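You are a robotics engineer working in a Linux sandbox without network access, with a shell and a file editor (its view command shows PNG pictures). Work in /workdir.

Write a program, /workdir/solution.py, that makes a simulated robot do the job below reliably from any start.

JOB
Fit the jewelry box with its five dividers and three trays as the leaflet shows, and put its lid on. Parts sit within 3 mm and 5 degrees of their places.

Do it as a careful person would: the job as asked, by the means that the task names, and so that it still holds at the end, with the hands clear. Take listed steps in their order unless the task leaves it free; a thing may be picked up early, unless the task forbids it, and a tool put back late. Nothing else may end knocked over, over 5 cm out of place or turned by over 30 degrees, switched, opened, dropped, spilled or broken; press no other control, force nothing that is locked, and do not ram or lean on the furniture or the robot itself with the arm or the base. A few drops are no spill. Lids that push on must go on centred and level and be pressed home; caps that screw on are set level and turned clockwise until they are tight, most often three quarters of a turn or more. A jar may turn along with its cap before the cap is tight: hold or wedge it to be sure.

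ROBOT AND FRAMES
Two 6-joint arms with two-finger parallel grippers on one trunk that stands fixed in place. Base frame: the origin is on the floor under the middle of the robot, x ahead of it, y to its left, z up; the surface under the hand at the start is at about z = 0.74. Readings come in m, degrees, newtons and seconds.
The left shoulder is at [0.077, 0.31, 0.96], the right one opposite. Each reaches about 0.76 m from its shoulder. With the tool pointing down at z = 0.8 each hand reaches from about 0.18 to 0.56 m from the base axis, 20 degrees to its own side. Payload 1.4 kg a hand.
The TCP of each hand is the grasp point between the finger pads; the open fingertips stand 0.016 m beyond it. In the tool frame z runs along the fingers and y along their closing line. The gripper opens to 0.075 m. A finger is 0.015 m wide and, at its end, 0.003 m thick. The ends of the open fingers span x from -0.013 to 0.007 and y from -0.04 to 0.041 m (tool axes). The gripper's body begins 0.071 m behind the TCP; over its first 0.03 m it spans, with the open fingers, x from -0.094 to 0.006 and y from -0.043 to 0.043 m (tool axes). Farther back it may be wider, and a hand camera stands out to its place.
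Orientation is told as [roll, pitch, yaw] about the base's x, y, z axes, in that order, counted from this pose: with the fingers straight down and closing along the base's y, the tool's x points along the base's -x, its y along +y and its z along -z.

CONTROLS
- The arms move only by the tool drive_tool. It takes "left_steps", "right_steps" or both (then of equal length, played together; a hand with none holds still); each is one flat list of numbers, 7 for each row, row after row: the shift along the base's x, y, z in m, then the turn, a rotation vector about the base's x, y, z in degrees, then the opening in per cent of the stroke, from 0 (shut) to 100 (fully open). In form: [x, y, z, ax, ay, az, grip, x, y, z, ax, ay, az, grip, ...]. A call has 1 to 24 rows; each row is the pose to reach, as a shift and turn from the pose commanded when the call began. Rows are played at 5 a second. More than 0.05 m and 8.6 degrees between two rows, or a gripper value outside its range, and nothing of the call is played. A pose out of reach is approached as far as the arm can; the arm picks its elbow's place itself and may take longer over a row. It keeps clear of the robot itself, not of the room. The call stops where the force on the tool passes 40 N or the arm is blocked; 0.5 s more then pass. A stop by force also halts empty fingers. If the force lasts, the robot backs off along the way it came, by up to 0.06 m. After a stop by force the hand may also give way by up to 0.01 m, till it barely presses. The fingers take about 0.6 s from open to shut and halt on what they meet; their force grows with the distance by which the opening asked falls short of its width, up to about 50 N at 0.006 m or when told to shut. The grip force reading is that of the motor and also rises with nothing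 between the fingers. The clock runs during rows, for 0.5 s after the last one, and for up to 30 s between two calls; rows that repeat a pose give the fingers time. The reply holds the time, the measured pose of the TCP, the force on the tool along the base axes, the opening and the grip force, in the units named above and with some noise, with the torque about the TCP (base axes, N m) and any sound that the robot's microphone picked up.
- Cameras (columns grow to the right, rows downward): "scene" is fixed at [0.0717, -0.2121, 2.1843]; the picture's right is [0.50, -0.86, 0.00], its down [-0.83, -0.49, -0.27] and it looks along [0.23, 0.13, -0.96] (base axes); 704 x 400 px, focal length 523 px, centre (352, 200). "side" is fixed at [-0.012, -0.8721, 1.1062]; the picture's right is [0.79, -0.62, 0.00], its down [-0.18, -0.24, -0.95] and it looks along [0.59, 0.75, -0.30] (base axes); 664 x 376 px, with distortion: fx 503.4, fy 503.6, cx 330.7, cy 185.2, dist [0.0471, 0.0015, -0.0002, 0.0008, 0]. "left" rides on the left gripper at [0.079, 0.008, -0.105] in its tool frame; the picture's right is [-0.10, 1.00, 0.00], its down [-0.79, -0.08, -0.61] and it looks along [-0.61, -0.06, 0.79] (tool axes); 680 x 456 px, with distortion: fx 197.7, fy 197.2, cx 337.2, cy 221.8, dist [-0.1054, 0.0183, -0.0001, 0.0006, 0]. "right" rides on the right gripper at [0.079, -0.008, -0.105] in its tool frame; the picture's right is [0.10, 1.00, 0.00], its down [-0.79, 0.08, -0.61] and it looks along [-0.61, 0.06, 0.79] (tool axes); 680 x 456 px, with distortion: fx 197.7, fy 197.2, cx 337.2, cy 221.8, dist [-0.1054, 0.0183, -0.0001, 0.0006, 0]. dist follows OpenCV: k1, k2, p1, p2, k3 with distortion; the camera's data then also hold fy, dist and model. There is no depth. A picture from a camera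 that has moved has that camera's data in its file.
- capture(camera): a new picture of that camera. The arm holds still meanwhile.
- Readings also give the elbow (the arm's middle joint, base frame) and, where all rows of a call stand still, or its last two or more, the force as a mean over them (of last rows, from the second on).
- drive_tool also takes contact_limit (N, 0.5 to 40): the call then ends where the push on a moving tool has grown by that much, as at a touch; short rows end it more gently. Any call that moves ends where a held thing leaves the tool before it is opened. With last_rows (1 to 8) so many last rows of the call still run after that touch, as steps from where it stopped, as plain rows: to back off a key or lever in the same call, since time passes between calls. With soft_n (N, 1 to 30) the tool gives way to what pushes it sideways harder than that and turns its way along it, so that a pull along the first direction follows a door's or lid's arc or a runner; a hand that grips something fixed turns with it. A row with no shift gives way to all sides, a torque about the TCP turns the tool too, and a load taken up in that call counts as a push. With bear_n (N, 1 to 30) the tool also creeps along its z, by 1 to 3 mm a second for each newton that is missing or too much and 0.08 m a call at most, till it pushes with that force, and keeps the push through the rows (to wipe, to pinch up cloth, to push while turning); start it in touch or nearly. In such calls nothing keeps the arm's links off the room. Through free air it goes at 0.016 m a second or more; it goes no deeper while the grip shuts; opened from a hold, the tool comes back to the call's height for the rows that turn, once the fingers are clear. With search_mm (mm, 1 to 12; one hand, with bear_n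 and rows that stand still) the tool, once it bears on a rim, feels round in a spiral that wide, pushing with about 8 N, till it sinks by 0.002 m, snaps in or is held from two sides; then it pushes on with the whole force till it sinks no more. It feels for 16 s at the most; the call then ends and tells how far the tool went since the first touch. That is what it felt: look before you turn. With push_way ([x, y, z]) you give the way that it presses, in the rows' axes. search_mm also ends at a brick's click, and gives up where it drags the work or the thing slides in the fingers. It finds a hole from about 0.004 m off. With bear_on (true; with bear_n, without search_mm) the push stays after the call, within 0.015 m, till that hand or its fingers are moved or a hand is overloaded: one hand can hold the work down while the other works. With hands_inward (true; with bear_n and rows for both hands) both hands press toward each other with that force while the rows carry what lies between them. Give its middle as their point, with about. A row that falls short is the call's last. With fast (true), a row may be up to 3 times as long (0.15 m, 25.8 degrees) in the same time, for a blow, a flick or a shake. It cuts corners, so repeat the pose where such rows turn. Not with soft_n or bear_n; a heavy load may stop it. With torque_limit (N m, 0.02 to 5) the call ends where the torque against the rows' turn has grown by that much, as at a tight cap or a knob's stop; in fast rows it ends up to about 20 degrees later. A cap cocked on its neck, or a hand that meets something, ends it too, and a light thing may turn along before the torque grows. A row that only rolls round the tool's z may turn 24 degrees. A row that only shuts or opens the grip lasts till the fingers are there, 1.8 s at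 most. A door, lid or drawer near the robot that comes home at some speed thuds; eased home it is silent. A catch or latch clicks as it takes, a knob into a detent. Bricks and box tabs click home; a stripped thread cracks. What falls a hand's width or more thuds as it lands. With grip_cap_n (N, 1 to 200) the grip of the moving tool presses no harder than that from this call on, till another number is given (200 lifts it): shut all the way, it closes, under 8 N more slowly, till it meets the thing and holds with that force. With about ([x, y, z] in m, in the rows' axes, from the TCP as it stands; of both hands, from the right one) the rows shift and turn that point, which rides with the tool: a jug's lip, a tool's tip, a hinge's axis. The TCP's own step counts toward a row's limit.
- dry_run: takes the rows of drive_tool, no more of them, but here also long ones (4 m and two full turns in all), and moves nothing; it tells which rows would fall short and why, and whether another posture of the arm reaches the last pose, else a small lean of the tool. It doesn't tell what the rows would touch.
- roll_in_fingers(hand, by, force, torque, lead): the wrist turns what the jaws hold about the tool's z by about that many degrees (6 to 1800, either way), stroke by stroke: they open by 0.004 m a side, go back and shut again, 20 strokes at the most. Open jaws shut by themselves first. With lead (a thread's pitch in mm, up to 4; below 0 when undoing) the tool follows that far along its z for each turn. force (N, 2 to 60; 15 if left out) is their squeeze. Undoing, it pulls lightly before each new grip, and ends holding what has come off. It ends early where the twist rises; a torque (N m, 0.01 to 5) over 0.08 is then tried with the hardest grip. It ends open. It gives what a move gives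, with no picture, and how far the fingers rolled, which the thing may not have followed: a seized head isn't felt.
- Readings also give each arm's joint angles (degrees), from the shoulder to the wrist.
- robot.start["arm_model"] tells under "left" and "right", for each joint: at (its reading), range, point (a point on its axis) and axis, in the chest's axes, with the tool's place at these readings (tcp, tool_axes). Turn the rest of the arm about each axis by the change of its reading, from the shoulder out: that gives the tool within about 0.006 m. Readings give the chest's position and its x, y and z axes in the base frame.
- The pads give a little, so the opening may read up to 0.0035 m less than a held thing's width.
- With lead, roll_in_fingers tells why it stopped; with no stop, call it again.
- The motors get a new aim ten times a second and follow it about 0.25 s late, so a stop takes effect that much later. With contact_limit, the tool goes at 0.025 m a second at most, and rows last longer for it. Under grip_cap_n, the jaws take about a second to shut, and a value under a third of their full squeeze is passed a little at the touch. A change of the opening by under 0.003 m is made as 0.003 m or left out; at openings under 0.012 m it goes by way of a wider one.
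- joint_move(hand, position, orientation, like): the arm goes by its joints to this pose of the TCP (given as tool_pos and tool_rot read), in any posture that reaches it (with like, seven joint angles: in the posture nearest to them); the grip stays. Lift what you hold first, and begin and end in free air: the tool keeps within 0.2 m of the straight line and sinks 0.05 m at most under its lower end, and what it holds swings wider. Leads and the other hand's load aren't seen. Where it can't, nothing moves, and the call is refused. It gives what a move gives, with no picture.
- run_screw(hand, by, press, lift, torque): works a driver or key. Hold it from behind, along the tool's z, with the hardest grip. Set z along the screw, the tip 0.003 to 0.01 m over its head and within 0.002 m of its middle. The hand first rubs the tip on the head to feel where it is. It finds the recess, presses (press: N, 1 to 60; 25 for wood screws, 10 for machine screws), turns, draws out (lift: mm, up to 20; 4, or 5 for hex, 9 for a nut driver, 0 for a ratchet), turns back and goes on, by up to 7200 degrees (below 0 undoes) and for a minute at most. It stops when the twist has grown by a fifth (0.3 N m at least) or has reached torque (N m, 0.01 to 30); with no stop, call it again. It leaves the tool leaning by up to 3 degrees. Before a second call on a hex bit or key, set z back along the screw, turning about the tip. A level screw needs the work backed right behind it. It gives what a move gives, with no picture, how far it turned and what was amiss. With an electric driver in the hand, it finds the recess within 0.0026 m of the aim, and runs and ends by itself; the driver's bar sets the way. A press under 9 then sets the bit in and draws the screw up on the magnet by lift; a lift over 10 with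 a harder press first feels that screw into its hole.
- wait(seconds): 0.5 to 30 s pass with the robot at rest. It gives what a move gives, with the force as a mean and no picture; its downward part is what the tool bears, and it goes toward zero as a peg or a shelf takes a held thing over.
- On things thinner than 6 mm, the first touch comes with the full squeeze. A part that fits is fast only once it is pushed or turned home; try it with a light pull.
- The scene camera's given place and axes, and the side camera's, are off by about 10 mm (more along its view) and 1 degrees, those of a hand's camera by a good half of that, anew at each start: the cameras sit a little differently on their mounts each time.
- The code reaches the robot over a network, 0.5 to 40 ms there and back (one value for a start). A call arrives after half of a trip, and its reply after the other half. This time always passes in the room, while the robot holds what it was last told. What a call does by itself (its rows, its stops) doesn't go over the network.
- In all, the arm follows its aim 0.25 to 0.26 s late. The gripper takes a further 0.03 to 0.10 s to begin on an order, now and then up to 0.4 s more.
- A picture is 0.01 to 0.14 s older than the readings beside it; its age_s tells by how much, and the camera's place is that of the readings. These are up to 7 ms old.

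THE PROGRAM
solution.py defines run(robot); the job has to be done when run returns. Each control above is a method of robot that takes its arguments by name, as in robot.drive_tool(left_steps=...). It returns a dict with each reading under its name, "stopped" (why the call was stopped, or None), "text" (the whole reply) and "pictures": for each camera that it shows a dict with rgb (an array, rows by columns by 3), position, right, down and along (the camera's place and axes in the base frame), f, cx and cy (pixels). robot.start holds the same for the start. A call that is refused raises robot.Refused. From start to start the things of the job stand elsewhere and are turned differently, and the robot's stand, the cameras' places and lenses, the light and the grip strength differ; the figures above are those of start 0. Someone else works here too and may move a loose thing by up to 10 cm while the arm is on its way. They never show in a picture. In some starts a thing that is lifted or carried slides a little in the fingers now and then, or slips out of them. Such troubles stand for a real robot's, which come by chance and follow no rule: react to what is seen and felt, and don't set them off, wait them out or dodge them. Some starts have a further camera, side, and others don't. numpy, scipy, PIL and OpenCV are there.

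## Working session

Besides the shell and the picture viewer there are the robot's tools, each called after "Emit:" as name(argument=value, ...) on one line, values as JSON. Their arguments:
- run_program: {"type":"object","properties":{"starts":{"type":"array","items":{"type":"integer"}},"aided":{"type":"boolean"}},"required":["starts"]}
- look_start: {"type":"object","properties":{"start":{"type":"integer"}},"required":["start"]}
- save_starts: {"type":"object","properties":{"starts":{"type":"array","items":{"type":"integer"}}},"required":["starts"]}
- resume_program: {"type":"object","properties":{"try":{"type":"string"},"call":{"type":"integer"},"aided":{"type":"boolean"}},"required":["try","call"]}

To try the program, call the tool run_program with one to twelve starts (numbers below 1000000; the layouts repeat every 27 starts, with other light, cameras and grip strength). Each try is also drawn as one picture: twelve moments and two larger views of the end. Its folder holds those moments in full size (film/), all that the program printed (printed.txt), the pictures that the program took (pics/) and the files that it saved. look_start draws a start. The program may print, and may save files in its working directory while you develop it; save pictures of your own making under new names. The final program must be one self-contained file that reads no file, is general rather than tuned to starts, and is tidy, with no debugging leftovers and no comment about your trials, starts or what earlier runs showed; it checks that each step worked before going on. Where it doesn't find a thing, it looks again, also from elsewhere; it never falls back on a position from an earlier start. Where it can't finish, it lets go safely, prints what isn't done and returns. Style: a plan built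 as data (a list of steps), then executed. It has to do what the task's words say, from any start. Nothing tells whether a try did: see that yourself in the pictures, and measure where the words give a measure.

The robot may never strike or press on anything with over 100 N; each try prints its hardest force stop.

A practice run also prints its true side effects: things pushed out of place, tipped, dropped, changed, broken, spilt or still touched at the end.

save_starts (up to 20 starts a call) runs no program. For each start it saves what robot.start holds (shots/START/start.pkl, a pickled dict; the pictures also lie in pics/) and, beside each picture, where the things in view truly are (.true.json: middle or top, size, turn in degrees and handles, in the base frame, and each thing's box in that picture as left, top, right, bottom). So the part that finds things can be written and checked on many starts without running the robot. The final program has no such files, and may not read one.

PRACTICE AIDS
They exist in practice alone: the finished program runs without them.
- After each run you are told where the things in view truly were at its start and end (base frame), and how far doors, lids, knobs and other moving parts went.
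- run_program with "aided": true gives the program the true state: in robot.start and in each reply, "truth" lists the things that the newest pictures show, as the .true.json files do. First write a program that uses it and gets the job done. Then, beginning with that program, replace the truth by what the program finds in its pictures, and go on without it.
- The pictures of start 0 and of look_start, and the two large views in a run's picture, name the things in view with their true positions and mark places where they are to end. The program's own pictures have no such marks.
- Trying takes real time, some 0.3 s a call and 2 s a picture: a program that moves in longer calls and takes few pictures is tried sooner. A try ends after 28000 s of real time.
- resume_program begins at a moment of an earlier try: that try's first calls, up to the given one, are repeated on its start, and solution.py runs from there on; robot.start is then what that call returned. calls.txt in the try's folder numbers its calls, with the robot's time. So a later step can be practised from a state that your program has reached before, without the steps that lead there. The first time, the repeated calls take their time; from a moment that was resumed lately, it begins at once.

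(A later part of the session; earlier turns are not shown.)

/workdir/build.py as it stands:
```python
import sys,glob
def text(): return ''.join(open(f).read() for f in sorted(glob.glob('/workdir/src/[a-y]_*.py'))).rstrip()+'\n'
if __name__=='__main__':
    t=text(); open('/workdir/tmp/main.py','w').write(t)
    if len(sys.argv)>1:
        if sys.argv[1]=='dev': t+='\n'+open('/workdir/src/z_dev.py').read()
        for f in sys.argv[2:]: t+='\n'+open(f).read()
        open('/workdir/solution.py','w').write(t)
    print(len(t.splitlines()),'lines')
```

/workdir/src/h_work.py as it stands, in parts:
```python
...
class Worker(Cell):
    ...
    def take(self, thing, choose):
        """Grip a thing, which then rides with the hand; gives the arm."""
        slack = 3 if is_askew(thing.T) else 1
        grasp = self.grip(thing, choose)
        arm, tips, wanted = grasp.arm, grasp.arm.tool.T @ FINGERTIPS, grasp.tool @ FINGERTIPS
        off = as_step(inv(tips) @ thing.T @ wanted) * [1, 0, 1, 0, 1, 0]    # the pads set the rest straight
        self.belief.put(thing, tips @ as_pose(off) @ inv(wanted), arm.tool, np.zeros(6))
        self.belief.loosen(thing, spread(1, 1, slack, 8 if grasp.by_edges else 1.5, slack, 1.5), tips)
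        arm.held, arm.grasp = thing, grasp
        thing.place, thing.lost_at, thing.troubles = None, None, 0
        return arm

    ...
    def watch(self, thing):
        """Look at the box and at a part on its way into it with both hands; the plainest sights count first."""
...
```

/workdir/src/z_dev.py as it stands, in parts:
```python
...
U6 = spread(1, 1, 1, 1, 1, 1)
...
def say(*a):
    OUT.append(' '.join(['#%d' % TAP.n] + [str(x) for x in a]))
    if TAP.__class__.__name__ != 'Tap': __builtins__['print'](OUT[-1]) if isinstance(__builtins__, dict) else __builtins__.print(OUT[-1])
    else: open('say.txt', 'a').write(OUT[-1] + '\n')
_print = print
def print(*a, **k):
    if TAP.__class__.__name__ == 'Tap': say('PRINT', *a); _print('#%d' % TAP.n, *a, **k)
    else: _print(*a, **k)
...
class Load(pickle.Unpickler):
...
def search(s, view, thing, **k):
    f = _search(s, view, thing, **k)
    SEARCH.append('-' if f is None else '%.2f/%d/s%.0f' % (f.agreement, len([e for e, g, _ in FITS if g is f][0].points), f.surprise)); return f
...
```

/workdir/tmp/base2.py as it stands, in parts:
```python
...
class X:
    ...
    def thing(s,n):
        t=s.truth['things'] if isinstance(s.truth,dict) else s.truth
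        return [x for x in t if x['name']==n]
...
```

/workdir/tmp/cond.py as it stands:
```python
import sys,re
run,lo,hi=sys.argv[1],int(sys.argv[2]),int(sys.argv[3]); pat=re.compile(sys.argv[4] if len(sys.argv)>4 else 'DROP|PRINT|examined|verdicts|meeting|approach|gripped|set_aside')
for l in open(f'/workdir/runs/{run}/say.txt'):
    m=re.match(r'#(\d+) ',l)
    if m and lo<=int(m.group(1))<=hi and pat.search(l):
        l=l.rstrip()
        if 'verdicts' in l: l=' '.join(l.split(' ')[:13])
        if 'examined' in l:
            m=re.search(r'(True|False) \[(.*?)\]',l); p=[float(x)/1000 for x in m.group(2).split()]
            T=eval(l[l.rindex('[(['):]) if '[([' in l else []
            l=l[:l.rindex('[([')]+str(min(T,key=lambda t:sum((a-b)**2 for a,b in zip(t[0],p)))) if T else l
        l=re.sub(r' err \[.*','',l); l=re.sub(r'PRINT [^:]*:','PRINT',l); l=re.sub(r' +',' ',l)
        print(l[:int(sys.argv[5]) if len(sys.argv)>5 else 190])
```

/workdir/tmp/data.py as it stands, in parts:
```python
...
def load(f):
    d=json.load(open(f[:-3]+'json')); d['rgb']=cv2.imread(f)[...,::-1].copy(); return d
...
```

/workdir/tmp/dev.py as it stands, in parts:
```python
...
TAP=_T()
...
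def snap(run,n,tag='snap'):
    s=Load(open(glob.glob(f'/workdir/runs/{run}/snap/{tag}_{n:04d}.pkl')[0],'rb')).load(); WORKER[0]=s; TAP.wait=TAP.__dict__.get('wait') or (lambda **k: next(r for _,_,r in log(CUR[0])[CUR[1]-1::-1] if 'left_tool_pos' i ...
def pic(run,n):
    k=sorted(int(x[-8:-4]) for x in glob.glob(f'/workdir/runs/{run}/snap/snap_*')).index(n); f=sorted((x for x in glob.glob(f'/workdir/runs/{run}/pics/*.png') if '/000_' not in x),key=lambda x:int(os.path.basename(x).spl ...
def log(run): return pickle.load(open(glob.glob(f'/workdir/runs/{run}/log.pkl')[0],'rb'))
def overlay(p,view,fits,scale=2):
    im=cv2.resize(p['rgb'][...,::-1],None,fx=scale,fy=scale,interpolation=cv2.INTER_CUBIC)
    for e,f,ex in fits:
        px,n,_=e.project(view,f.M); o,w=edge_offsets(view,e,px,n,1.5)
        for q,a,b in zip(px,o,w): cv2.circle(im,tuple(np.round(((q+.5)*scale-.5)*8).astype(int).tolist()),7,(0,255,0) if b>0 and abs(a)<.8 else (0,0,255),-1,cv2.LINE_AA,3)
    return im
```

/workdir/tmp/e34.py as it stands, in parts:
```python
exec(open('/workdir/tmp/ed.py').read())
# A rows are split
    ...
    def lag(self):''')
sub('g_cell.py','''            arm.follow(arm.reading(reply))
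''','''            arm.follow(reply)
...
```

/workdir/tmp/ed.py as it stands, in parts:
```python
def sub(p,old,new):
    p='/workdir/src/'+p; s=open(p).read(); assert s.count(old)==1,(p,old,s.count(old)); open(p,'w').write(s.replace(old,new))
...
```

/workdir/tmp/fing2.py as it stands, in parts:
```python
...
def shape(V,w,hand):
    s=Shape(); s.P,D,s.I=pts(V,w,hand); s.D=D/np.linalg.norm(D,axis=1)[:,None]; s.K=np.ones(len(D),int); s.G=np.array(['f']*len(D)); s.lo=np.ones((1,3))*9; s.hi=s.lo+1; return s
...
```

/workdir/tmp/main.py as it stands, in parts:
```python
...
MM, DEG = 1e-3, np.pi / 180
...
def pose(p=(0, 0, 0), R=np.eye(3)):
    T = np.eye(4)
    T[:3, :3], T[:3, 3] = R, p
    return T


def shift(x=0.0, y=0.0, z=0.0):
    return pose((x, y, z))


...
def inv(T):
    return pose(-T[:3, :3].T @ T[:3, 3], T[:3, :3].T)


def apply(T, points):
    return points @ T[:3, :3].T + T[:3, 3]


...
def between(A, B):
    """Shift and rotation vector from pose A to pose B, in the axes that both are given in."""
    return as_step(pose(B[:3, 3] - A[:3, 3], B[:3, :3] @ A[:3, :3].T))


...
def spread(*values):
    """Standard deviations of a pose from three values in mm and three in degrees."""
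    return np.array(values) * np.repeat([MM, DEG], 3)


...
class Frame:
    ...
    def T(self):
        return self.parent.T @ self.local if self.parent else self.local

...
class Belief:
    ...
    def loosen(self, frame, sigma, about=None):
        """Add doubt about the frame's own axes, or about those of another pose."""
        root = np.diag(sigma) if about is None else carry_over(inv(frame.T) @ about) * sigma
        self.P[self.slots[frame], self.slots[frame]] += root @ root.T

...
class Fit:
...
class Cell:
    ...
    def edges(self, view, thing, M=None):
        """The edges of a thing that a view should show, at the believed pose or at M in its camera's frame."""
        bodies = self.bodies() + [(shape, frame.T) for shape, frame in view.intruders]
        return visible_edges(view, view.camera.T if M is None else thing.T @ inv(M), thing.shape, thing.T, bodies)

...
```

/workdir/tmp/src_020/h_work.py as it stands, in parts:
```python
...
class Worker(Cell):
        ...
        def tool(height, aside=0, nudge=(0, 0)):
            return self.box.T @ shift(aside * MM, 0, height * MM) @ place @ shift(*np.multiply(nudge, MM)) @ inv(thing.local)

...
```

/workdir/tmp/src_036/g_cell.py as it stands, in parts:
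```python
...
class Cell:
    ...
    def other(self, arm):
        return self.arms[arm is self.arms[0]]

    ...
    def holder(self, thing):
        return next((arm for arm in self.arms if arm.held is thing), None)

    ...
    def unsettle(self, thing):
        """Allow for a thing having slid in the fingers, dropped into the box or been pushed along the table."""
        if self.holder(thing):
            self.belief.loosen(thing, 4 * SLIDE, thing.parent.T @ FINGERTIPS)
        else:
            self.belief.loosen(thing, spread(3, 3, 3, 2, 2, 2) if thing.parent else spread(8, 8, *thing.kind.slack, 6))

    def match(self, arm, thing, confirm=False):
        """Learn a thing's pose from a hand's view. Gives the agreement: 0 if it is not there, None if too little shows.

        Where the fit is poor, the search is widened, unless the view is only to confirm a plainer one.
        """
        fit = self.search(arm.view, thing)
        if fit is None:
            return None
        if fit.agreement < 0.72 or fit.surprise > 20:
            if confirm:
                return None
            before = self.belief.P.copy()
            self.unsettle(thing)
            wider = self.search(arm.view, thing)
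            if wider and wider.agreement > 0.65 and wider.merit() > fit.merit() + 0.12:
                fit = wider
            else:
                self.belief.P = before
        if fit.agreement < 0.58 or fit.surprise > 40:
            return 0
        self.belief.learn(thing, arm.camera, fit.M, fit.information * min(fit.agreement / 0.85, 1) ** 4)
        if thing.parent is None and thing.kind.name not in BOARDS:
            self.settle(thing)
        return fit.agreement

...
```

```bash
cd /workdir; grep -E "gripped|survey" runs/037_start147/say.txt | head -12 | cut -c1-220; sed -n 1,22p runs/037_start147/say.txt | cut -c1-200; grep -n -E "R:" runs/037_start147/say.txt | sed -n 30,60p | cut -c1-170; cat tmp/t_e1.py
```

```text
#2 survey box(545,40,-72) rack(570,380,-92) board(522,-260,87) long(642,377,88) long(595,377,88) short(447,380,87) short(545,377,88) short(498,380,88) red(403,-377,158) green(320,-75,178) blue(440,-255,86) lid(598,-243,7
#36 gripped w 10.7 miss [ 1.1  1.   1.   0.1 -0.1 -0.3] err [ 1.7 12.2 -3.8  1.2  1.3  1.5]
#61 survey box(407,46,-78) rack(548,370,-92) board(500,-268,87) long(620,367,88) long(572,368,88) short(428,373,88) short(522,368,88) short(475,370,88) red(380,-387,158) green(300,-83,177) blue(418,-263,86) lid(575,-252,
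#79 gripped w 5.5 miss [-0.7  0.3  0.1  0.   0.1  0.2] err [ 2.4  6.3 -3.3 -0.6  0.8  2. ]
#159 gripped w 5.5 miss [-0.2  0.1  2.  -0.1  0.3  0.3] err [ 1.6  8.5 -2.  -0.1  0.8  2.1]
#242 gripped w 5.3 miss [-0.4 -0.8  0.2 -0.3  0.  -0.1] err [ 5.1  5.6 -1.  -1.   0.7  2.1]
#357 gripped w 5.3 miss [-0.4 -0.9  2.1 -0.4  0.1  0.1] err [ 4.8  8.9 -1.4 -0.9  0.9  2.2]
#449 gripped w 5.3 miss [ 0.3 -0.9  1.4 -0.5 -0.1  0. ] err [ 4.6  9.5 -1.2 -0.9  1.1  2.2]
#540 gripped w 4.8 miss [-0.2  0.4  0.4  0.1 -0.1 -0.1] err [ 4.7  9.9 -3.5  1.4  4.6 -0.3]
#617 gripped w 4.8 miss [ 0.1 -0.6  0.3  0.4  0.1  0. ] err [ 4.4 10.3 -0.4  0.5  1.2  2. ]
#743 survey box(410,49,-78) rack(549,375,-92) board(505,-270,87) blue(422,-268,86) lid(580,-255,79)
#868 survey box(410,50,-78) rack(549,376,-92) board(505,-270,87) blue(422,-268,86) lid(580,-255,79)
#2 survey box(545,40,-72) rack(570,380,-92) board(522,-260,87) long(642,377,88) long(595,377,88) short(447,380,87) short(545,377,88) short(498,380,88) red(403,-377,158) green(320,-75,178) blue(440,-25
#5 look L:box 0.89/426/s4
#7 look L:box 0.90/428/s0
#13 look R:box 0.99/498/s9
#15 look R:box 0.99/498/s0
#15 slide [521.2  28.5] -73 -> [400.  45.] -78
#15 approach box left pitch 10 roll 0 w 11.0 cost 0.0 [521.2  28.5 740.1] -73
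#21 look L:box 0.78/439/s0
#24 look L:box 0.77/437/s0
#35 look L:box 0.94/348/s1
#36 gripped w 10.7 miss [ 1.1  1.   1.   0.1 -0.1 -0.3] err [ 1.7 12.2 -3.8  1.2  1.3  1.5]
#42 look L:box 0.93/342/s1
#42 box at [406.5  44.4 740.2] -78
#42 ==== put_in ('long', 0, 20.5, 0) t=84 real=181
#42 approach long left pitch 0 roll 0 w 6.0 cost 0.0 [572.2 365.1 749. ] 88
#45 look L:long 0.98/119/s4 L:rack 0.95/206/s1 L:long 0.98/213/s1 L:short 0.98/183/s1 L:short 0.99/124/s1 L:short 1.00/164/s0
#48 look L:long 1.00/117/s1 L:rack 0.90/177/s0 L:long 1.00/147/s0 L:short 1.00/110/s0 L:short 0.97/109/s0 L:short 0.99/162/s0
#58 look L:long 0.79/168/s1 L:rack 0.81/142/s1 L:long 1.00/128/s1 L:short 0.99/170/s0 L:short 1.00/93/s1 L:short 0.99/140/s0
#58 PRINT fit the far long divider: the fingers did not get round the long
#61 survey box(407,46,-78) rack(548,370,-92) board(500,-268,87) long(620,367,88) long(572,368,88) short(428,373,88) short(522,368,88) short(475,370,88) red(380,-387,158) green(300,-83,177) blue(418,-2
#61 ==== put_in ('long', 0, 20.5, 0) t=110 real=227
#61 approach long left pitch 0 roll -6 w 6.0 cost 1.1 [620.4 367.2 749.1] 88
92:#384 watch L:short 0.96/63/s0 L:box 0.93/467/s0 R:box 0.92/309/s0 R:short 1.00/103/s0 rel [ 0.5 -0.9 57.  -0.1  0.  -0.1] ERR [-0.3  0.3 -0.2]
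94:#397 watch L:short 0.97/58/s0 L:box 0.97/466/s1 R:box 0.88/341/s0 R:short 1.00/83/s0 rel [ 0.1 -0.1 48.6 -0.   0.   0. ] ERR [-0.8  0.2 -0.6]
98:#425 watch L:short 1.00/40/s0 L:box 0.93/406/s0 R:box 0.83/374/s0 R:short?- rel [-0.3  0.7  0.   0.2 -0.1  0.1] ERR [-0.4  0.7 -0.2]
99:#431 watch R:box 0.85/451/s0 L:box 0.97/469/s1 L:short 1.00/66/s0 R:short?- rel [-0.4  0.7 -0.   0.1 -0.2  0. ] ERR [-0.4  0.6 -0.2]
109:#456 look R:box 0.96/576/s11
110:#460 watch L:short 0.88/60/s1 R:box 0.96/495/s0 L:box 0.94/478/s2 R:short 0.89/76/s1 rel [-1.7 -4.4 74.  -0.8  1.3  0.6] ERR [-0.3 -0.5 -0.2]
111:#471 watch L:short 0.95/64/s0 R:box 0.96/454/s0 L:box 0.93/468/s5 R:short 0.85/114/s0 rel [ 1.6 -0.7 62.6  0.2 -0.1 -0.6] ERR [-0.2 -0.4  0.4]
112:#477 watch L:short 0.96/58/s0 R:box 0.97/453/s0 L:box 0.94/467/s1 R:short 0.84/109/s0 rel [-0.6  0.3 58.1  0.   0.2 -0.1] ERR [-0.5  0.1 -0.1]
114:#487 watch L:short 0.97/57/s0 R:box 0.95/454/s0 L:box 0.94/465/s1 R:short 0.86/93/s0 rel [ 0.   0.7 47.8  0.   0.2  0.1] ERR [-0.  -0.5 -0.4]
118:#514 watch L:short 0.86/39/s0 R:box 0.94/485/s0 L:box 0.94/439/s0 R:short?- rel [ 0.2  0.4  0.2 -0.1  0.1  0. ] ERR [-0.8 -0.5 -0. ]
119:#520 watch R:box 0.96/563/s0 L:box 0.94/463/s1 L:short 1.00/67/s0 R:short?- rel [ 0.2  0.4  0.1 -0.1  0.1 -0.1] ERR [-0.9 -0.5 -0.1]
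123:#523 look R:red 0.80/373/s20>0.80/374/s8 R:blue 0.99/340/s5
124:#525 look R:red 0.97/463/s1 R:blue 0.99/482/s0
125:#528 look R:red 0.96/463/s2 R:blue 0.99/479/s0
126:#539 look R:red 0.95/415/s1 R:blue 1.00/427/s0
128:#544 look R:red 0.95/391/s0
131:#552 watch R:red 0.90/399/s0 L:box 0.85/359/s1 R:box 0.78/127/s18 L:red?0.30/188/s9 rel [-16.6   3.2  48.3   1.1  -4.   -0.9] ERR [-43.7  -0.5   1.3]
132:#561 watch R:red 0.84/396/s0 L:box 0.88/335/s0 L:red?0.31/175/s6 R:box 0.74/152/s6 rel [-1.2 -1.3 34.5 -0.2 -0.5  0.4] ERR [-44.1  -0.    0.5]
133:#566 watch R:red 0.77/331/s0 L:box 0.88/302/s0 R:box 0.72/158/s5>0.72/157/s3 L:red?0.42/118/s0 rel [-0.  -1.3 26.5 -0.4 -0.4  0.2] ERR [-45.1  -0.5   0.5]
135:#574 watch R:red 0.79/391/s0 L:box 0.86/359/s0 R:box 0.78/193/s1 L:red?0.18/109/s0 rel [ 3.2  0.1 20.  -0.3 -0.3 -0.1] ERR [-45.2  -0.4  -0. ]
138:#591 watch R:red 0.93/372/s1 L:box 0.84/365/s0 R:box 0.82/241/s3 L:red?0.08/37/s0 rel [ 0.8  0.6  0.1 -0.2 -0.2 -0.1] ERR [-45.6  -0.4   0.1]
139:#597 watch R:red 0.93/449/s1 L:box 0.82/400/s0 R:box 0.72/267/s1>0.72/267/s1 L:red?0.11/84/s0 rel [ 0.9  0.8  0.3 -0.  -0.3  0.1] ERR [-45.5  -0.2   0.3]
149:#624 look R:box 0.88/166/s8
150:#628 watch L:green 0.85/401/s0 R:box 0.95/316/s12 L:box 0.85/195/s1 R:green 0.92/25/s0 rel [-2.9 -3.  45.7  0.4  1.4  1.1] ERR [-0.1  0.4 -0.3]
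151:#638 watch L:green 0.86/375/s0 R:box 0.94/315/s0 L:box 0.92/224/s0 R:green 0.90/44/s0 rel [ 2.3 -0.2 32.8 -0.1 -0.  -0.3] ERR [-0.9  0.5 -0.2]
152:#645 watch L:green 0.87/402/s0 R:box 0.94/317/s0 L:box 0.95/250/s1 R:green 0.76/73/s1 rel [ 2.4 -0.3 29.2  0.   0.1  0.3] ERR [-0.8  0.4  0.2]
154:#654 watch L:green 0.86/369/s0 R:box 0.96/323/s0 L:box 0.98/274/s0 R:green 0.92/60/s1 rel [ 2.6 -0.1 19.2  0.2 -0.   0.3] ERR [-0.8 -0.5  0.2]
158:#664 watch L:green 0.91/344/s0 R:box 0.95/325/s0 L:box 0.95/269/s4 R:green 0.90/76/s1 rel [ 2.4  0.6 17.8  0.5 -0.2 -0. ] ERR [-0.1  0.  -0.2]
163:#673 watch L:green 0.89/344/s0 R:box 0.96/322/s0 L:box 0.97/276/s1 R:green 0.90/83/s1 rel [ 2.   0.6 17.7  0.2  0.2  0.1] ERR [-0.5  0.1 -0.3]
168:#682 watch L:green 0.86/380/s0 R:box 0.95/324/s0 L:box 0.97/274/s3 R:green 0.91/78/s1 rel [ 1.8  0.5 18.2  0.3 -0.1  0.1] ERR [ 0.3 -0.3  0.2]
173:#692 watch L:green 0.86/344/s1 R:box 0.95/325/s0 L:box 0.96/269/s1 R:green 0.91/79/s1 rel [ 1.4  0.4 18.   0.2  0.   0.1] ERR [-0.1 -0.4 -0. ]
exec(open('/workdir/tmp/dev.py').read())
ims=[];L=[]
for a in sys.argv[1:]:
    run,n=a.split(':'); n=int(n); k=[int(x[-8:-4]) for x in sorted(glob.glob(f'/workdir/runs/{run}/snap/snap_*'))]; n=max(j for j in k if j<=n)
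    p=pic(run,n); ims.append(p['rgb'][20:340,130:560,::-1].copy()); L.append(f'{run} {n} {p["name"]}')
mont(ims,'/workdir/tmp/v.png',3,1.2,labels=L)
```

```bash
cd /workdir; cat tmp/dev.py; cat > tmp/t_b.py <<'E'
exec(open('/workdir/tmp/dev.py').read())
run=sys.argv[1]; L=pickle.load(open(f'/workdir/runs/{run}/log.pkl','rb'))
ks=[int(x[-8:-4]) for x in sorted(glob.glob(f'/workdir/runs/{run}/snap/snap_*'))]
for n in [k for k in ks if int(sys.argv[2])<=k<=int(sys.argv[3])]:
    w=Load(open(f'/workdir/runs/{run}/snap/snap_{n:04d}.pkl','rb')).load()
    t=L[n-1][2].get('truth'); t=t['things'] if isinstance(t,dict) else t
    out=[]
    for th in w.things:
        nm={'box':'jewelry box','lid':'jewelry box lid'}.get(th.kind.name,th.kind.name)
        c=[x for x in t if (x['name']==nm if nm.startswith('jew') else x['name'].startswith(nm))]
        if c and th.located and th.kind.name in sys.argv[4:]:
            mid=apply(th.T,th.shape.bounds.mean(0)); d=min((mid-np.array(x['centre']) for x in c),key=np.linalg.norm)
            out.append(f'{th.kind.name}{d/MM}')
    print(n,L[n-1][1].get('camera'),' '.join(out),*[f'{a.hand[0]}err{between(a.read,a.tool.T)/U6} sd{np.sqrt(np.diag(w.belief.P)[w.belief.slots[a.error]])/U6}' for a in w.arms[1:]])
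E
python tmp/t_b.py 037_start147 512 566 box red blue
```

```text
import sys,pickle,glob,json,os
src=open('/workdir/tmp/main.py').read()+'\n'+open('/workdir/src/z_dev.py').read()
exec(compile(src,'devsol','exec'),globals())
sys.path.insert(0,'/workdir/tmp')
from mont import mont
class _T: n=0; t=0; truth=[]
TAP=_T()
Worker.failures=0; CUR=[0,0]
def snap(run,n,tag='snap'):
    s=Load(open(glob.glob(f'/workdir/runs/{run}/snap/{tag}_{n:04d}.pkl')[0],'rb')).load(); WORKER[0]=s; TAP.wait=TAP.__dict__.get('wait') or (lambda **k: next(r for _,_,r in log(CUR[0])[CUR[1]-1::-1] if 'left_tool_pos' in r)); CUR[:]=run,n; return s
def pic(run,n):
    k=sorted(int(x[-8:-4]) for x in glob.glob(f'/workdir/runs/{run}/snap/snap_*')).index(n); f=sorted((x for x in glob.glob(f'/workdir/runs/{run}/pics/*.png') if '/000_' not in x),key=lambda x:int(os.path.basename(x).split('_')[0]))[k]; d=json.load(open(f[:-3]+'json')); d['rgb']=cv2.imread(f)[...,::-1].copy(); d['name']=f.split('_')[-1][:-4]; return d
def log(run): return pickle.load(open(glob.glob(f'/workdir/runs/{run}/log.pkl')[0],'rb'))
def overlay(p,view,fits,scale=2):
    im=cv2.resize(p['rgb'][...,::-1],None,fx=scale,fy=scale,interpolation=cv2.INTER_CUBIC)
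    for e,f,ex in fits:
        px,n,_=e.project(view,f.M); o,w=edge_offsets(view,e,px,n,1.5)
        for q,a,b in zip(px,o,w): cv2.circle(im,tuple(np.round(((q+.5)*scale-.5)*8).astype(int).tolist()),7,(0,255,0) if b>0 and abs(a)<.8 else (0,0,255),-1,cv2.LINE_AA,3)
    return im
513 left box[3.2 4.3 0.6] red[ 1.2  5.7 -4. ] blue[ 0.7  7.5 -3.9] rerr[  2.8  -5.3 -10.   -1.7   5.   -1. ] sd[4.3 4.3 0.9 0.2 0.2 0.5]
514 right box[3.2 4.3 0.6] red[ 1.2  5.7 -4. ] blue[ 0.7  7.5 -3.9] rerr[  2.8  -5.3 -10.   -1.7   5.   -1. ] sd[4.3 4.3 0.9 0.2 0.2 0.5]
519 left box[3.1 4.1 0.6] red[ 1.2  5.7 -4. ] blue[ 0.6  7.5 -3.9] rerr[ 2.8 -5.2 -9.9 -1.7  5.  -1. ] sd[4.3 4.3 0.9 0.2 0.2 0.5]
520 right box[3.1 4.1 0.6] red[ 1.2  5.7 -4. ] blue[ 0.6  7.5 -3.9] rerr[ 2.8 -5.2 -9.9 -1.7  5.  -1. ] sd[4.3 4.3 0.9 0.2 0.2 0.5]
523 right box[3.2 4.1 0.6] red[ 1.2  5.7 -4. ] blue[ 0.6  7.5 -3.9] rerr[ 2.7 -5.3 -9.8 -1.7  5.  -1. ] sd[5.9 5.9 3.  1.  1.  0.9]
525 right box[3.1 5.5 0.7] red[ 4.9 -1.6  4. ] blue[ 3.7 -2.1  1. ] rerr[ 2.9  9.  -5.4  1.1  4.3 -0.3] sd[5.  4.8 1.4 0.8 0.9 0.6]
528 right box[3.1 5.6 0.7] red[ 5.3 -1.5  3.9] blue[ 4.1 -1.7  0.8] rerr[ 3.3  9.2 -5.5  1.1  4.3 -0.1] sd[5.  4.1 1.7 0.7 1.  0.6]
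539 right box[3.2 6.  0.7] red[ 5.1 -0.9  3.9] blue[ 4.  -1.   0.7] rerr[ 4.3  9.9 -4.2  1.4  4.4 -0.3] sd[5.  4.1 1.6 0.7 0.9 0.6]
544 right box[3.3 6.1 0.7] red[6.3 1.5 5.7] blue[ 4.  -0.9  0.7] rerr[ 4.7  9.9 -3.5  1.4  4.6 -0.3] sd[5.1 4.3 1.7 0.7 0.9 0.6]
547 left box[3.3 6.1 0.7] red[5.7 2.  5.6] blue[ 4.  -0.9  0.7] rerr[ 4.7  9.9 -3.5  1.4  4.6 -0.3] sd[5.1 4.3 1.7 0.7 0.9 0.6]
551 left box[3.3 6.1 0.7] red[-3.1 32.3  5.7] blue[ 3.9 -0.9  0.7] rerr[ 4.5  9.9 -3.5  1.4  4.6 -0.3] sd[7.3 6.8 4.1 1.5 1.6 1.1]
552 right box[3.3 6.1 0.7] red[-3.1 32.3  5.7] blue[ 3.9 -0.9  0.7] rerr[ 4.5  9.9 -3.5  1.4  4.6 -0.3] sd[7.3 6.8 4.1 1.5 1.6 1.1]
560 left box[3.7 4.8 0.8] red[-3.8 45.   1.8] blue[3.8 0.4 0.1] rerr[ 1.6 26.5 -6.7 -2.7  3.  -0.9] sd[4.5 4.  1.3 0.7 1.  0.5]
561 right box[3.7 4.8 0.8] red[-3.8 45.   1.8] blue[3.8 0.4 0.1] rerr[ 1.6 26.5 -6.7 -2.7  3.  -0.9] sd[4.5 4.  1.3 0.7 1.  0.5]
565 left box[3.6 4.5 0.8] red[-7.2 46.7  2.2] blue[3.7 0.4 0. ] rerr[-1.  29.5 -7.3 -3.3  3.1 -0.8] sd[4.2 3.7 0.9 0.5 0.7 0.4]
566 right box[3.6 4.5 0.8] red[-7.2 46.7  2.2] blue[3.7 0.4 0. ] rerr[-1.  29.5 -7.3 -3.3  3.1 -0.8] sd[4.2 3.7 0.9 0.5 0.7 0.4]
```

```bash
cd /workdir; cat > tmp/t_first.py <<'E'
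import re,glob,numpy as np,collections
R=collections.defaultdict(list); C=[]
for f in sorted(glob.glob('/workdir/runs/0[23][0-9]_*/say.txt')):
    run=f.split('/')[-2]
    if int(run[:3])<29: continue
    first=False
    for l in open(f):
        if '==== put_in' in l: kind=re.search(r"\('(\w+)'",l).group(1); first=False; fresh=False
        if 'gripped' in l: first=True
        if ' watch ' in l:
            m=re.search(r'rel \[(.*?)\]',l)
            if first and m:
                v=np.array(m.group(1).split(),float); e=re.search(r'ERR \[(.*?)\]',l); e=np.array(e.group(1).split(),float) if e else np.zeros(3)
                hov={'long':79,'short':79,'lid':30}.get(kind,51)
                R[kind if kind in('long','short','lid') else 'tray'].append((np.r_[v[:2]-e[:2],v[2]-hov,v[3:]],run,l.split()[0]))
            first=False
            for m in re.finditer(r'([LR]):(\w+)\?(\d\.\d+)/(\d+)',l):
                if int(m.group(4))>=50 and float(m.group(3))<0.6: C.append((run,l.split()[0],m.group(0)))
for k,v in R.items():
    a=np.array([x[0] for x in v]); print(k,len(a),'rms',np.sqrt((a**2).mean(0)).round(1)); 
    for x in sorted(v,key=lambda x:-np.hypot(*x[0][:2]))[:6]: print('   ',x[0].round(1),x[1:])
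print(len(C)); 
d=collections.defaultdict(list)
for r,n,m in C: d[r].append(n+' '+m)
for r in d: print(r,len(d[r]),d[r][:6])
E
python tmp/t_first.py
```

```text
long 102 rms [4.6 2.8 4.7 0.9 1.7 0.9]
    [13.4  3.1 -6.4 -0.2 -5.2 -0.3] ('037_start146', '#696')
    [-11.6  -3.6  -2.6  -1.9   4.5   0.7] ('029_start100', '#84')
    [-10.7  -1.   -0.4  -0.1   3.1  -0.1] ('032_start127', '#79')
    [-3.3  9.1 -3.4  2.7 -1.   0.7] ('034_start134', '#270')
    [-9.5 -1.8 -2.3  0.9  1.6  0.4] ('032_start129', '#89')
    [-9.3  2.  -0.2  1.4  1.4 -0.9] ('034_start136', '#111')
short 145 rms [4.  3.8 2.7 1.4 1.3 1. ]
    [ 13.7 -13.4   4.2  -1.2  -2.   -0.4] ('033_start120', '#514')
    [10.  -9.7 -1.2 -0.7 -2.2 -0.8] ('031_start115', '#795')
    [12.4 -1.   2.2 -0.4 -1.1  0.9] ('034_start140', '#419')
    [ -1.3 -12.1  -2.7  -3.1   1.4   8.3] ('030_start112', '#581')
    [-11.5   1.2  -2.3   0.4   2.2   0.6] ('034_start136', '#372')
    [-9.9 -5.6  0.2  0.2  3.7  0.9] ('031_start118', '#624')
tray 103 rms [5.9 3.7 3.2 1.3 1.4 0.8]
    [27.1  3.7 -2.7  1.1 -4.  -0.9] ('037_start147', '#552')
    [-17.2   2.3  -2.1   1.5   3.2  -0.4] ('034_start139', '#655')
    [14.1  5.4  0.8  2.8 -2.6 -0.1] ('032_start124', '#507')
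    [12.9 -2.6 -6.5  0.6 -2.1  0.4] ('029_start101', '#506')
    [11.1  6.3  2.1  2.4 -2.4 -0.4] ('032_start124', '#666')
    [-1.3 12.3 -3.9  4.7  0.2 -1.7] ('034_start134', '#685')
lid 33 rms [7.2 5.4 9.2 1.6 1.9 1. ]
    [ 8.6 13.9 -7.1  3.  -0.4 -0.8] ('034_start134', '#1070')
    [ 14.3  -1.3 -11.5  -2.6  -4.2  -0.9] ('032_start130', '#745')
    [ 11.2   1.  -17.    0.5  -2.5  -1.5] ('032_start123', '#783')
    [ 11.1   0.4 -11.1   0.   -3.2  -2. ] ('037_start151', '#778')
    [10.9  1.  -6.2 -0.2 -2.  -1.2] ('037_start149', '#810')
    [10.4 -3.  -5.6 -0.9 -2.6 -0.9] ('037_start146', '#1320')
9
029_start106 1 ['#566 L:red?0.52/53']
032_start125 1 ['#635 L:red?0.53/53']
037_start143 1 ['#522 L:red?0.52/65']
037_start147 5 ['#552 L:red?0.30/188', '#561 L:red?0.31/175', '#566 L:red?0.42/118', '#574 L:red?0.18/109', '#597 L:red?0.11/84']
037_start154 1 ['#566 L:red?0.50/52']
```

```bash
cd /workdir; python build.py >/dev/null; cat > tmp/t_watch.py <<'E'
exec(open('/workdir/tmp/dev.py').read())
def say(*a): _print(*a)
def replay(run,n,extra=None):
    w=snap(run,n-1); L=log(run); t=L[n-1][2]['truth']; TAP.truth=t['things'] if isinstance(t,dict) else t
    P={'left':pic(run,n-1),'right':pic(run,n)}
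    w.picture=lambda c:P[c]
    class R: wait=staticmethod(lambda **k:L[n-3][2])
    w.robot=R
    for th in w.things: th.__dict__.setdefault('troubles',0)
    arm=next(a for a in w.arms if a.held); thing=arm.held
    GOAL[0]=inv(w.box.T)@thing.T
    if extra: extra(w,arm)
    try: w.watch(thing)
    except Trouble as e: _print('TROUBLE',e)
    return w
if __name__=='__main__':
    for a in sys.argv[1:]:
        run,n=a.split(':'); replay(run,int(n))
        def ex(w,arm):
            w.belief.loosen(arm.error,spread(3,3,3,1.5,1.5,0),arm.tool.T@shift(z=-0.2))
        replay(run,int(n),ex)
E
python tmp/t_watch.py 037_start147:552 034_start139:655 032_start124:507
```

```text
watch R:red 0.90/399/s0 L:box 0.85/359/s1 R:box 0.79/124/s19 L:red?0.22/190/s7 rel [-16.4   0.4  -3.9   0.6  -4.3  -0.1] ERR [-43.8  -0.5   1.3]
watch R:red 0.90/399/s0 L:box 0.85/359/s1 R:box 0.80/123/s17 L:red?0.29/188/s11 rel [-16.5   0.4  -4.1   0.7  -4.5  -0.1] ERR [-43.9  -0.6   1.1]
watch R:red 0.93/396/s0 L:box 0.87/336/s0 R:box 0.90/147/s11 L:red 0.85/108/s1 rel [-16.8  -0.1  -3.6   1.    3.    0.4] ERR [-0.3 -0.6 -0.2]
watch R:red 0.93/396/s0 L:box 0.87/336/s0 R:box 0.90/147/s5 L:red 0.85/109/s1 rel [-16.8  -0.1  -3.5   1.    3.    0.4] ERR [-0.3 -0.6 -0.1]
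watch R:red 0.92/391/s0 L:box 0.84/361/s0 R:box 0.76/197/s6 L:red 0.87/175/s1 rel [13.8  3.4 -1.2  2.1 -2.8  0.8] ERR [-0.1  0.8 -0.2]
watch R:red 0.93/391/s0 L:box 0.84/361/s0 R:box 0.76/197/s3 L:red 0.81/172/s1 rel [13.7  3.3 -1.5  2.1 -3.   0.9] ERR [-0.2  0.7 -0.5]
```

```bash
cd /workdir; cat > tmp/t_w2.py <<'E'
import sys; sys.argv=sys.argv[:1]
exec(open('/workdir/tmp/t_watch.py').read())
w=replay('037_start147',552)
ims=[]
for a in w.arms:
    p=pic('037_start147',551 if a.hand=='left' else 552)
    fs=[(w.edges(a.view,t),Fit(inv(a.camera.T)@t.T,None,0,0,0),None) for t in (w.box,w.arms[1].held)]
    ims.append(overlay(p,a.view,fs,2)[40:700,250:1150])
cv2.imwrite('/workdir/tmp/v.png',np.hstack(ims))
E
python tmp/t_w2.py
```

```text
watch R:red 0.90/399/s0 L:box 0.85/359/s1 R:box 0.79/124/s19 L:red?0.22/190/s7 rel [-16.4   0.4  -3.9   0.6  -4.3  -0.1] ERR [-43.8  -0.5   1.3]
```

View /workdir/tmp/v.png

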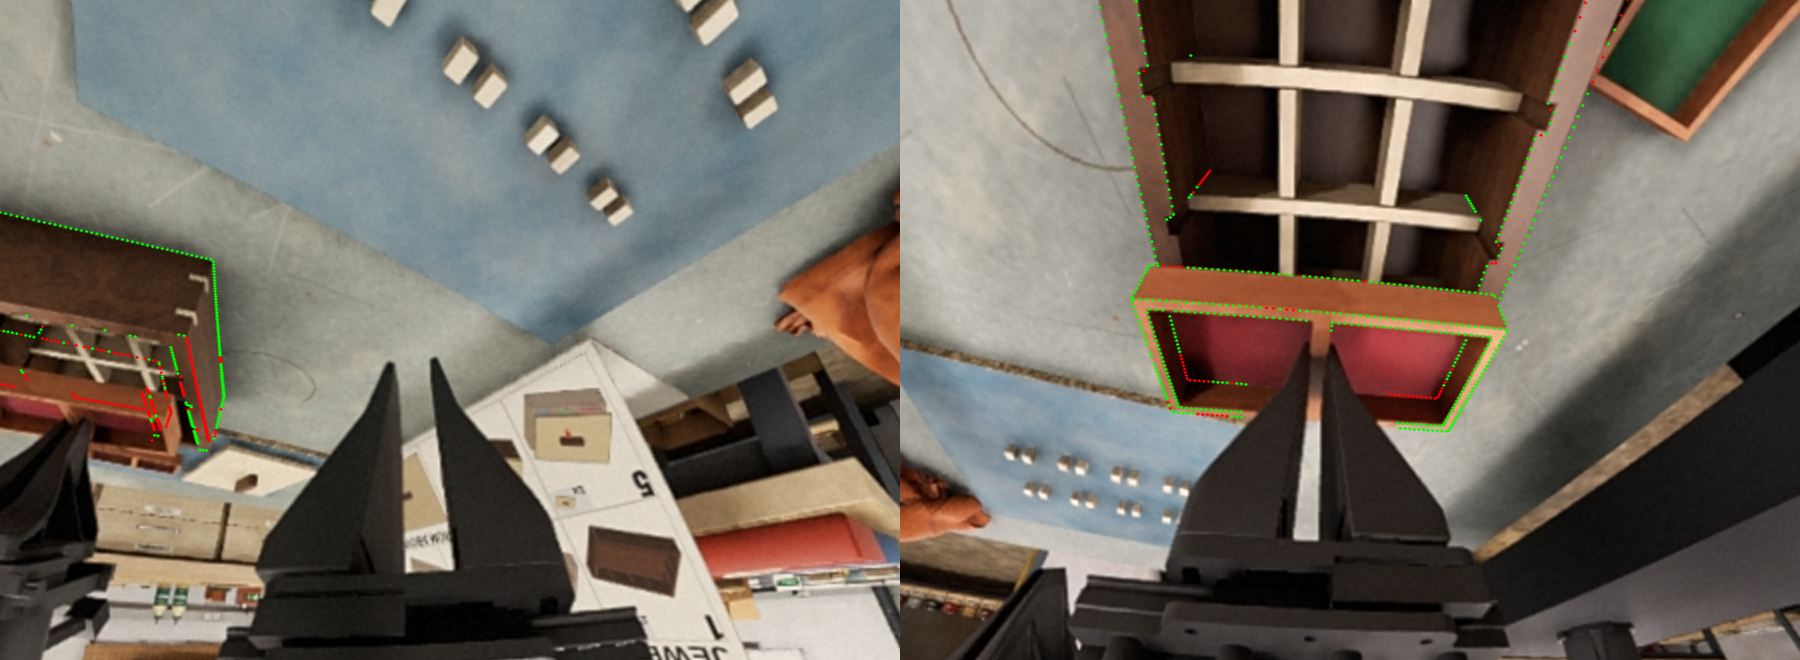

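```bash
cd /workdir; python - <<'E'
exec(open('/workdir/tmp/ed.py').read())
sub('g_cell.py','''        Where the fit is poor, the search is widened, unless the view is only to confirm a plainer one.
''','''        Where the fit is poor, the search is widened; a view that is only to confirm a plainer one has to deny it flatly.
''')
sub('g_cell.py','''            if confirm:
                return None
            before = self.belief.P.copy()
            self.unsettle(thing)
''','''            denied, holder = fit.agreement < 0.45 and fit.extent > 80, self.holder(thing)
            if confirm and not denied:
                return None
            before = self.belief.P.copy()
            if denied and holder is self.other(arm):    # that hand may have taken one groove of the box for the next
                self.belief.loosen(holder.error, spread(25, 4, 4, 2, 2, 1), pose(holder.tool.T[:3, 3], self.box.T[:3, :3]))
            self.unsettle(thing)
''')
E
python build.py >/dev/null; cat > tmp/t_w3.py <<'E'
import sys; A=sys.argv[1:]; sys.argv=sys.argv[:1]
exec(open('/workdir/tmp/t_watch.py').read())
for a in A:
    run,n=a.split(':'); replay(run,int(n))
E
python tmp/t_w3.py 037_start147:552 037_start147:552 037_start147:561 037_start147:566 037_start147:574 037_start147:591
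```

```text
watch R:red 0.90/399/s0 L:box 0.85/359/s1 R:box 0.79/124/s19 L:red 0.22/190/s7>0.74/184/s4 rel [26.6  0.8 -4.3 -1.3 -8.7  0.3] ERR [-1.4  0.1  0.8]
watch R:red 0.90/399/s0 L:box 0.85/359/s1 R:box 0.79/123/s19 L:red 0.23/188/s6>0.73/183/s4 rel [26.5  0.8 -4.3 -1.3 -8.7  0.4] ERR [-1.5  0.2  0.8]
watch R:red 0.84/396/s0 L:box 0.88/335/s0 L:red 0.30/174/s6>0.75/169/s5 R:box 0.79/201/s4 rel [42.4 -2.1 -0.7 -1.5 -5.4  0.3] ERR [ 0.9 -0.7  0.5]
watch R:red 0.77/331/s0 L:box 0.88/302/s0 R:box 0.72/158/s5 L:red 0.41/118/s0>0.78/86/s4 rel [43.   1.3  0.2 -1.8 -2.   0.3] ERR [-0.6  0.1  1.8]
watch R:red 0.73/391/s0 L:box 0.86/359/s0 R:box 0.78/193/s1 L:red 0.17/108/s0>0.82/80/s4 rel [43.9 -0.6  0.7 -1.7 -4.6  0.5] ERR [-1.3 -0.8  0.8]
watch R:red 0.93/372/s1 L:box 0.84/365/s0 R:box 0.82/241/s3 L:red?0.08/37/s0 rel [ 1.5  1.3  0.8 -0.  -0.3 -0.2] ERR [-45.6  -0.4   0.1]
```

```bash
cd /workdir; python - <<'E'
exec(open('/workdir/tmp/ed.py').read())
sub('g_cell.py','''self.box.T[:3, :3]))
            self.unsettle(thing)
''','''self.box.T[:3, :3]))
            else:
                self.unsettle(thing)
''')
sub('g_cell.py','''            denied, holder = fit.agreement < 0.45 and fit.extent > 80, self.holder(thing)
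            if confirm and not denied:
                return None
            before = self.belief.P.copy()
            if denied and holder is self.other(arm):    # that hand may have taken one groove of the box for the next
                self.belief.loosen(holder.error, spread(25, 4, 4, 2, 2, 1), pose(holder.tool.T[:3, 3], self.box.T[:3, :3]))
''','''            if confirm and (fit.agreement > 0.45 or fit.extent < 80):
                return None
            before, holder = self.belief.P.copy(), self.holder(thing)
            if confirm and holder is self.other(arm):   # that hand may have taken one groove of the box for the next
                self.belief.loosen(holder.error, spread(25, 4, 4, 1, 1, 1), pose(thing.T[:3, 3], self.box.T[:3, :3]))
''')
E
python build.py >/dev/null; python tmp/t_w3.py 037_start147:552 037_start147:561 037_start147:566 037_start147:574; python tmp/cond.py 037_start146 120 800 'put_in|PRINT|approach|gripped|set_aside|hold|!!' 200;  python tmp/cond.py 037_start146 146 400 'watch|lower' 230 | head -30
```

```text
watch R:red 0.90/399/s0 L:box 0.85/359/s1 R:box 0.79/124/s19 L:red 0.22/190/s7>0.68/184/s6 rel [25.8  1.3 -4.5 -0.6 -6.1 -0.4] ERR [-1.8  0.5  0.7]
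watch R:red 0.84/396/s0 L:box 0.88/335/s0 L:red 0.32/175/s8>0.72/131/s3 R:box 0.84/172/s7 rel [40.5 -0.4 -1.6 -1.4 -1.3  0.1] ERR [-0.4  1.  -0.4]
watch R:red 0.77/331/s0 L:box 0.88/302/s0 R:box 0.72/158/s5 L:red 0.44/119/s0>0.81/84/s3 rel [38.3  2.4 -0.7  0.1  0.1 -0.4] ERR [-5.   0.9  0.9]
watch R:red 0.76/391/s0 L:box 0.86/359/s0 R:box 0.78/193/s1 L:red 0.16/108/s0>0.76/72/s6 rel [52.3 -0.1 -0.7 -1.1  0.2  0.7] ERR [ 7.9 -0.4 -0.7]
#128 ==== put_in ('long', 0, -20.5, 0) t=179 real=297
#128 approach long left pitch 0 roll -9 w 6.0 cost 3.0 [613.4 401.2 749. ] 92
#146 PRINT the fingers did not get round the long
#150 ==== put_in ('long', 0, -20.5, 0) t=212 real=367
#150 approach long left pitch 0 roll -12 w 6.0 cost 4.0 [612. 402.7 748.8] 92
#168 gripped w 5.4 miss [ 0.4 0.6 -0.4 -0.3 0.2 0.1]
#172 hold [ 0. 0. 1. -0.3 0.1 -0.1] w 5.4
#387 PRINT the long does not pass the rim
#391 ==== put_in ('long', 0, -20.5, 0) t=486 real=1024
#393 hold [-16.6 0.4 4.3 -1.2 3. -0.1] w 5.4
#640 PRINT the long does not pass the rim
#644 ==== put_in ('long', 0, -20.5, 0) t=710 real=1509
#644 set_aside long
#647 hold [-1.9 0.3 2.6 -1.4 5.2 -0.1] w 5.4
#665 approach long left pitch 5 roll 0 w 6.0 cost 1.8 [300.1 445.6 744.3] -89
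#683 gripped w 5.4 miss [-0. 1.8 1.1 0.4 -0.2 0.1]
#687 hold [-0.4 -0.1 -0.9 -0.8 -0.1 -0.1] w 5.4
#748 ==== put_in ('short', 45, 0, 90) t=827 real=1667
#748 approach short left pitch 5 roll 0 w 6.0 cost 0.1 [416.9 390. 749.2] 94
#767 gripped w 5.0 miss [-0. -0.3 1.1 0.2 0. -0.1]
#771 hold [ 0.1 0.1 -0.9 -0.4 -0.1 -0.2] w 5.0
#179 watch L:long 1.00/46/s0 R:box 0.97/410/s0 L:box 0.76/330/s11 R:long 0.78/107/s7 rel [ 1.6 -9.1 71.4 -0.3 -3. -0.1] ERR [-7.8 -9.8 5.2]
#190 watch L:long 1.00/47/s0 R:box 0.96/444/s1 L:box 0.70/327/s4>0.83/298/s4 R:long 0.76/104/s8 rel [ 8.8 8.5 59.7 0.1 0.7 -0.1] ERR [3.4 2.2 5.5]
#194 watch L:long 0.99/47/s0 R:box 0.12/434/s0>0.97/402/s4 L:box 0.64/332/s2>0.64/314/s3 R:long 0.67/45/s2>0.94/47/s2 rel [ 7.9 -2.4 59. 0.3 0.1 0.1] ERR [ 2.3 -8.8 5.8]
#202 lower False 8 6.6,-2.2,57.3|0.1 f3.2 ; 4.7,-0.6,57.2|0.1 f2.6 ; 3.3,-0.2,57.8|0.0 f1.2 ; 2.8,0.4,57.7|0.1 f0.8 ; 2.6,0.0,56.5|-0.1 f7.5 ; 2.6,0.1,56.3|-0.1 f2.3 ; 2.3,0.1,55.9|-0.1 f7.1 F [ 2. -1.8 6.7]
#205 watch L:long 0.71/44/s0>1.00/49/s2 R:box 0.96/443/s0 L:box 0.69/315/s3>0.68/307/s3 R:long 0.58/49/s3>0.93/49/s4 rel [ 8.1 0.9 56.6 0.1 -1.9 0.3] ERR [ 5.6 -8.1 5.4]
#217 watch L:long 0.86/71/s1 R:box 0.95/423/s1 L:box 0.66/312/s2>0.68/328/s1 R:long 0.94/60/s2 rel [-0.4 0.5 62.7 0.6 -0.3 -0.2] ERR [ 5.7 -8.1 5.5]
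#220 lower False 3 -0.3,1.1,59.8|-0.1 f2.8 ; -1.7,1.0,58.6|-0.2 f4.3 F [ 0.7 -1.3 4.4]
#223 watch L:long 0.83/74/s0 R:box 0.96/442/s1 L:box 0.68/305/s2>0.68/321/s2 R:long 0.97/41/s0 rel [-2.3 1.6 58.6 0.5 0.6 -0.2] ERR [ 5.9 -8.2 5.4]
#229 lower False 6 -2.5,1.5,58.4|-0.2 f2.5 ; -2.9,1.8,58.0|-0.1 f4.1 ; -2.7,1.6,57.9|-0.1 f3.3 ; -2.5,1.7,58.1|-0.0 f1.6 ; -2.1,1.0,57.8|-0.1 f4.7 ; -2.1,1.0,57.3|-0.1 f3.9 F [ 3.2 -4.4 4. ]
#232 watch L:long 0.82/74/s1 R:box 0.97/443/s0 L:box 0.69/302/s2>0.71/319/s2 R:long 0.93/42/s1 rel [-3. 1.8 57.4 0.1 1.2 -0.2] ERR [ 5.3 -8. 6.2]
#243 watch L:long 0.85/73/s0 R:box 0.96/424/s0 L:box 0.66/316/s1>0.68/329/s3 R:long 0.99/60/s1 rel [ 0.7 -0.3 61.7 0.4 0.1 0.1] ERR [ 6.1 -7.7 5.5]
#247 lower False 4 0.5,0.0,58.8|0.2 f1.4 ; 0.3,0.1,58.6|0.2 f4.2 F [-0.5 -1. 4. ]
#250 watch L:long 0.89/70/s0 R:box 0.96/440/s0 L:box 0.66/313/s1>0.66/327/s3 R:long 0.95/44/s0 rel [ 0.4 0.2 58.9 0.4 0.3 0.2] ERR [ 5.7 -8.1 5.7]
#254 lower False 4 0.0,0.6,58.5|0.2 f2.9 ; 0.0,0.7,58.5|0.2 f3.4 ; -0.5,0.5,58.2|0.1 f5.3 ; -1.2,0.7,58.5|0.2 f4.8 F [ 2.1 -3.8 4.6]
#257 watch L:long 0.84/73/s0 R:box 0.96/443/s0 L:box 0.68/307/s1>0.78/308/s4 R:long 0.96/42/s0 rel [-2. 1. 58.1 0. 0.9 0.2] ERR [ 5.4 -7.6 5.9]
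#269 watch L:long 0.89/70/s0 R:box 0.96/425/s0 L:box 0.67/318/s1>0.98/309/s50 R:long 0.94/60/s2 rel [ 0.1 -0.3 63.2 0.2 -0.2 0. ] ERR [ 6.4 -7.7 5. ]
#272 lower False 3 0.6,-0.6,60.2|0.0 f0.9 ; 0.1,-1.0,58.9|-0.1 f6.0 F [ 1.2 -2.8 5.7]
#275 watch L:long 0.89/71/s0 R:box 0.97/443/s0 L:box 0.68/315/s1>0.67/327/s2 R:long 0.96/43/s1 rel [-0.2 -0.4 59. 0.2 0.3 -0.1] ERR [ 6.2 -7.8 4.8]
#280 lower False 5 -0.3,-0.2,59.1|-0.0 f2.4 ; -0.9,-0.0,58.3|-0.0 f6.1 ; -0.5,-0.3,58.4|-0.1 f3.5 ; -1.1,0.3,58.4|0.2 f5.1 ; -1.3,0.5,58.6|0.3 f4.4 F [ 1.3 -3. 4.1]
#283 watch L:long 0.87/69/s0 R:box 0.96/443/s0 L:box 0.69/311/s0>0.68/324/s2 R:long 0.96/43/s0 rel [-1.6 0.5 58.3 0.1 0.8 0.2] ERR [ 6. -7.1 5.1]
#295 watch L:long 0.87/68/s0 R:box 0.97/424/s0 L:box 0.68/319/s0>0.68/328/s2 R:long 0.94/90/s2 rel [ 0.9 1.3 62.8 0.3 -0.1 -0.1] ERR [ 5.9 -8. 5.6]
#298 lower False 3 0.7,1.1,59.4|-0.1 f0.7 ; -1.0,1.2,58.5|-0.1 f4.0 F [-0.5 -1.2 4.2]
#301 watch L:long 0.87/68/s0 R:box 0.96/444/s1 L:box 0.67/310/s1>0.67/321/s2 R:long 0.95/42/s0 rel [-1.4 1.6 58.7 0.1 0.5 -0.1] ERR [ 5.9 -7. 5.5]
#306 lower False 5 -1.6,1.7,58.6|0.0 f3.9 ; -1.5,1.7,58.7|0.0 f1.0 ; -1.1,1.3,58.6|-0.1 f2.7 ; -1.4,1.6,58.1|-0.0 f4.8 ; -1.3,1.5,58.1|-0.0 f3.7 F [ 0.6 -0.7 3.9]
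#309 watch L:long 0.87/69/s0 R:box 0.97/444/s0 L:box 0.69/308/s1>0.69/319/s2 R:long 0.95/41/s0 rel [-2.1 1.9 58. -0. 0.9 -0. ] ERR [ 6.1 -7.8 5.8]
#318 watch L:long 0.85/69/s0 R:box 0.97/426/s0 L:box 0.69/320/s0>0.67/325/s2 R:long 0.96/61/s2 rel [-0.7 -0.7 62.4 0.2 -0.2 0. ] ERR [ 6.6 -8.3 5.2]
#327 watch L:long 0.85/68/s0 R:box 0.97/443/s0 L:box 0.68/316/s2>0.68/324/s4 R:long 0.95/44/s1 rel [-0.3 0.4 59. 0.1 0.2 -0. ] ERR [ 6.1 -7. 4.8]
#331 lower False 4 -0.7,0.6,58.7|0.0 f5.1 ; -0.8,0.7,58.8|0.0 f4.6 ; -1.0,0.4,58.5|-0.0 f4.9 ; -1.1,0.4,58.7|-0.0 f3.5 F [ 1.9 -3.7 3.1]
#334 watch L:long 0.85/68/s0 R:box 0.97/443/s0 L:box 0.72/311/s1 R:long 0.96/42/s0 rel [-1.5 0.4 58.5 0.3 0.7 -0.1] ERR [ 5.1 -7.1 5.3]
#346 watch L:long 0.82/72/s0 R:box 0.96/436/s0 L:box 0.70/319/s1>0.68/327/s2 R:long 0.98/54/s2 rel [ 0.3 -0.3 61.7 0.2 -0.1 0.1] ERR [ 5.7 -7.6 5.5]
```

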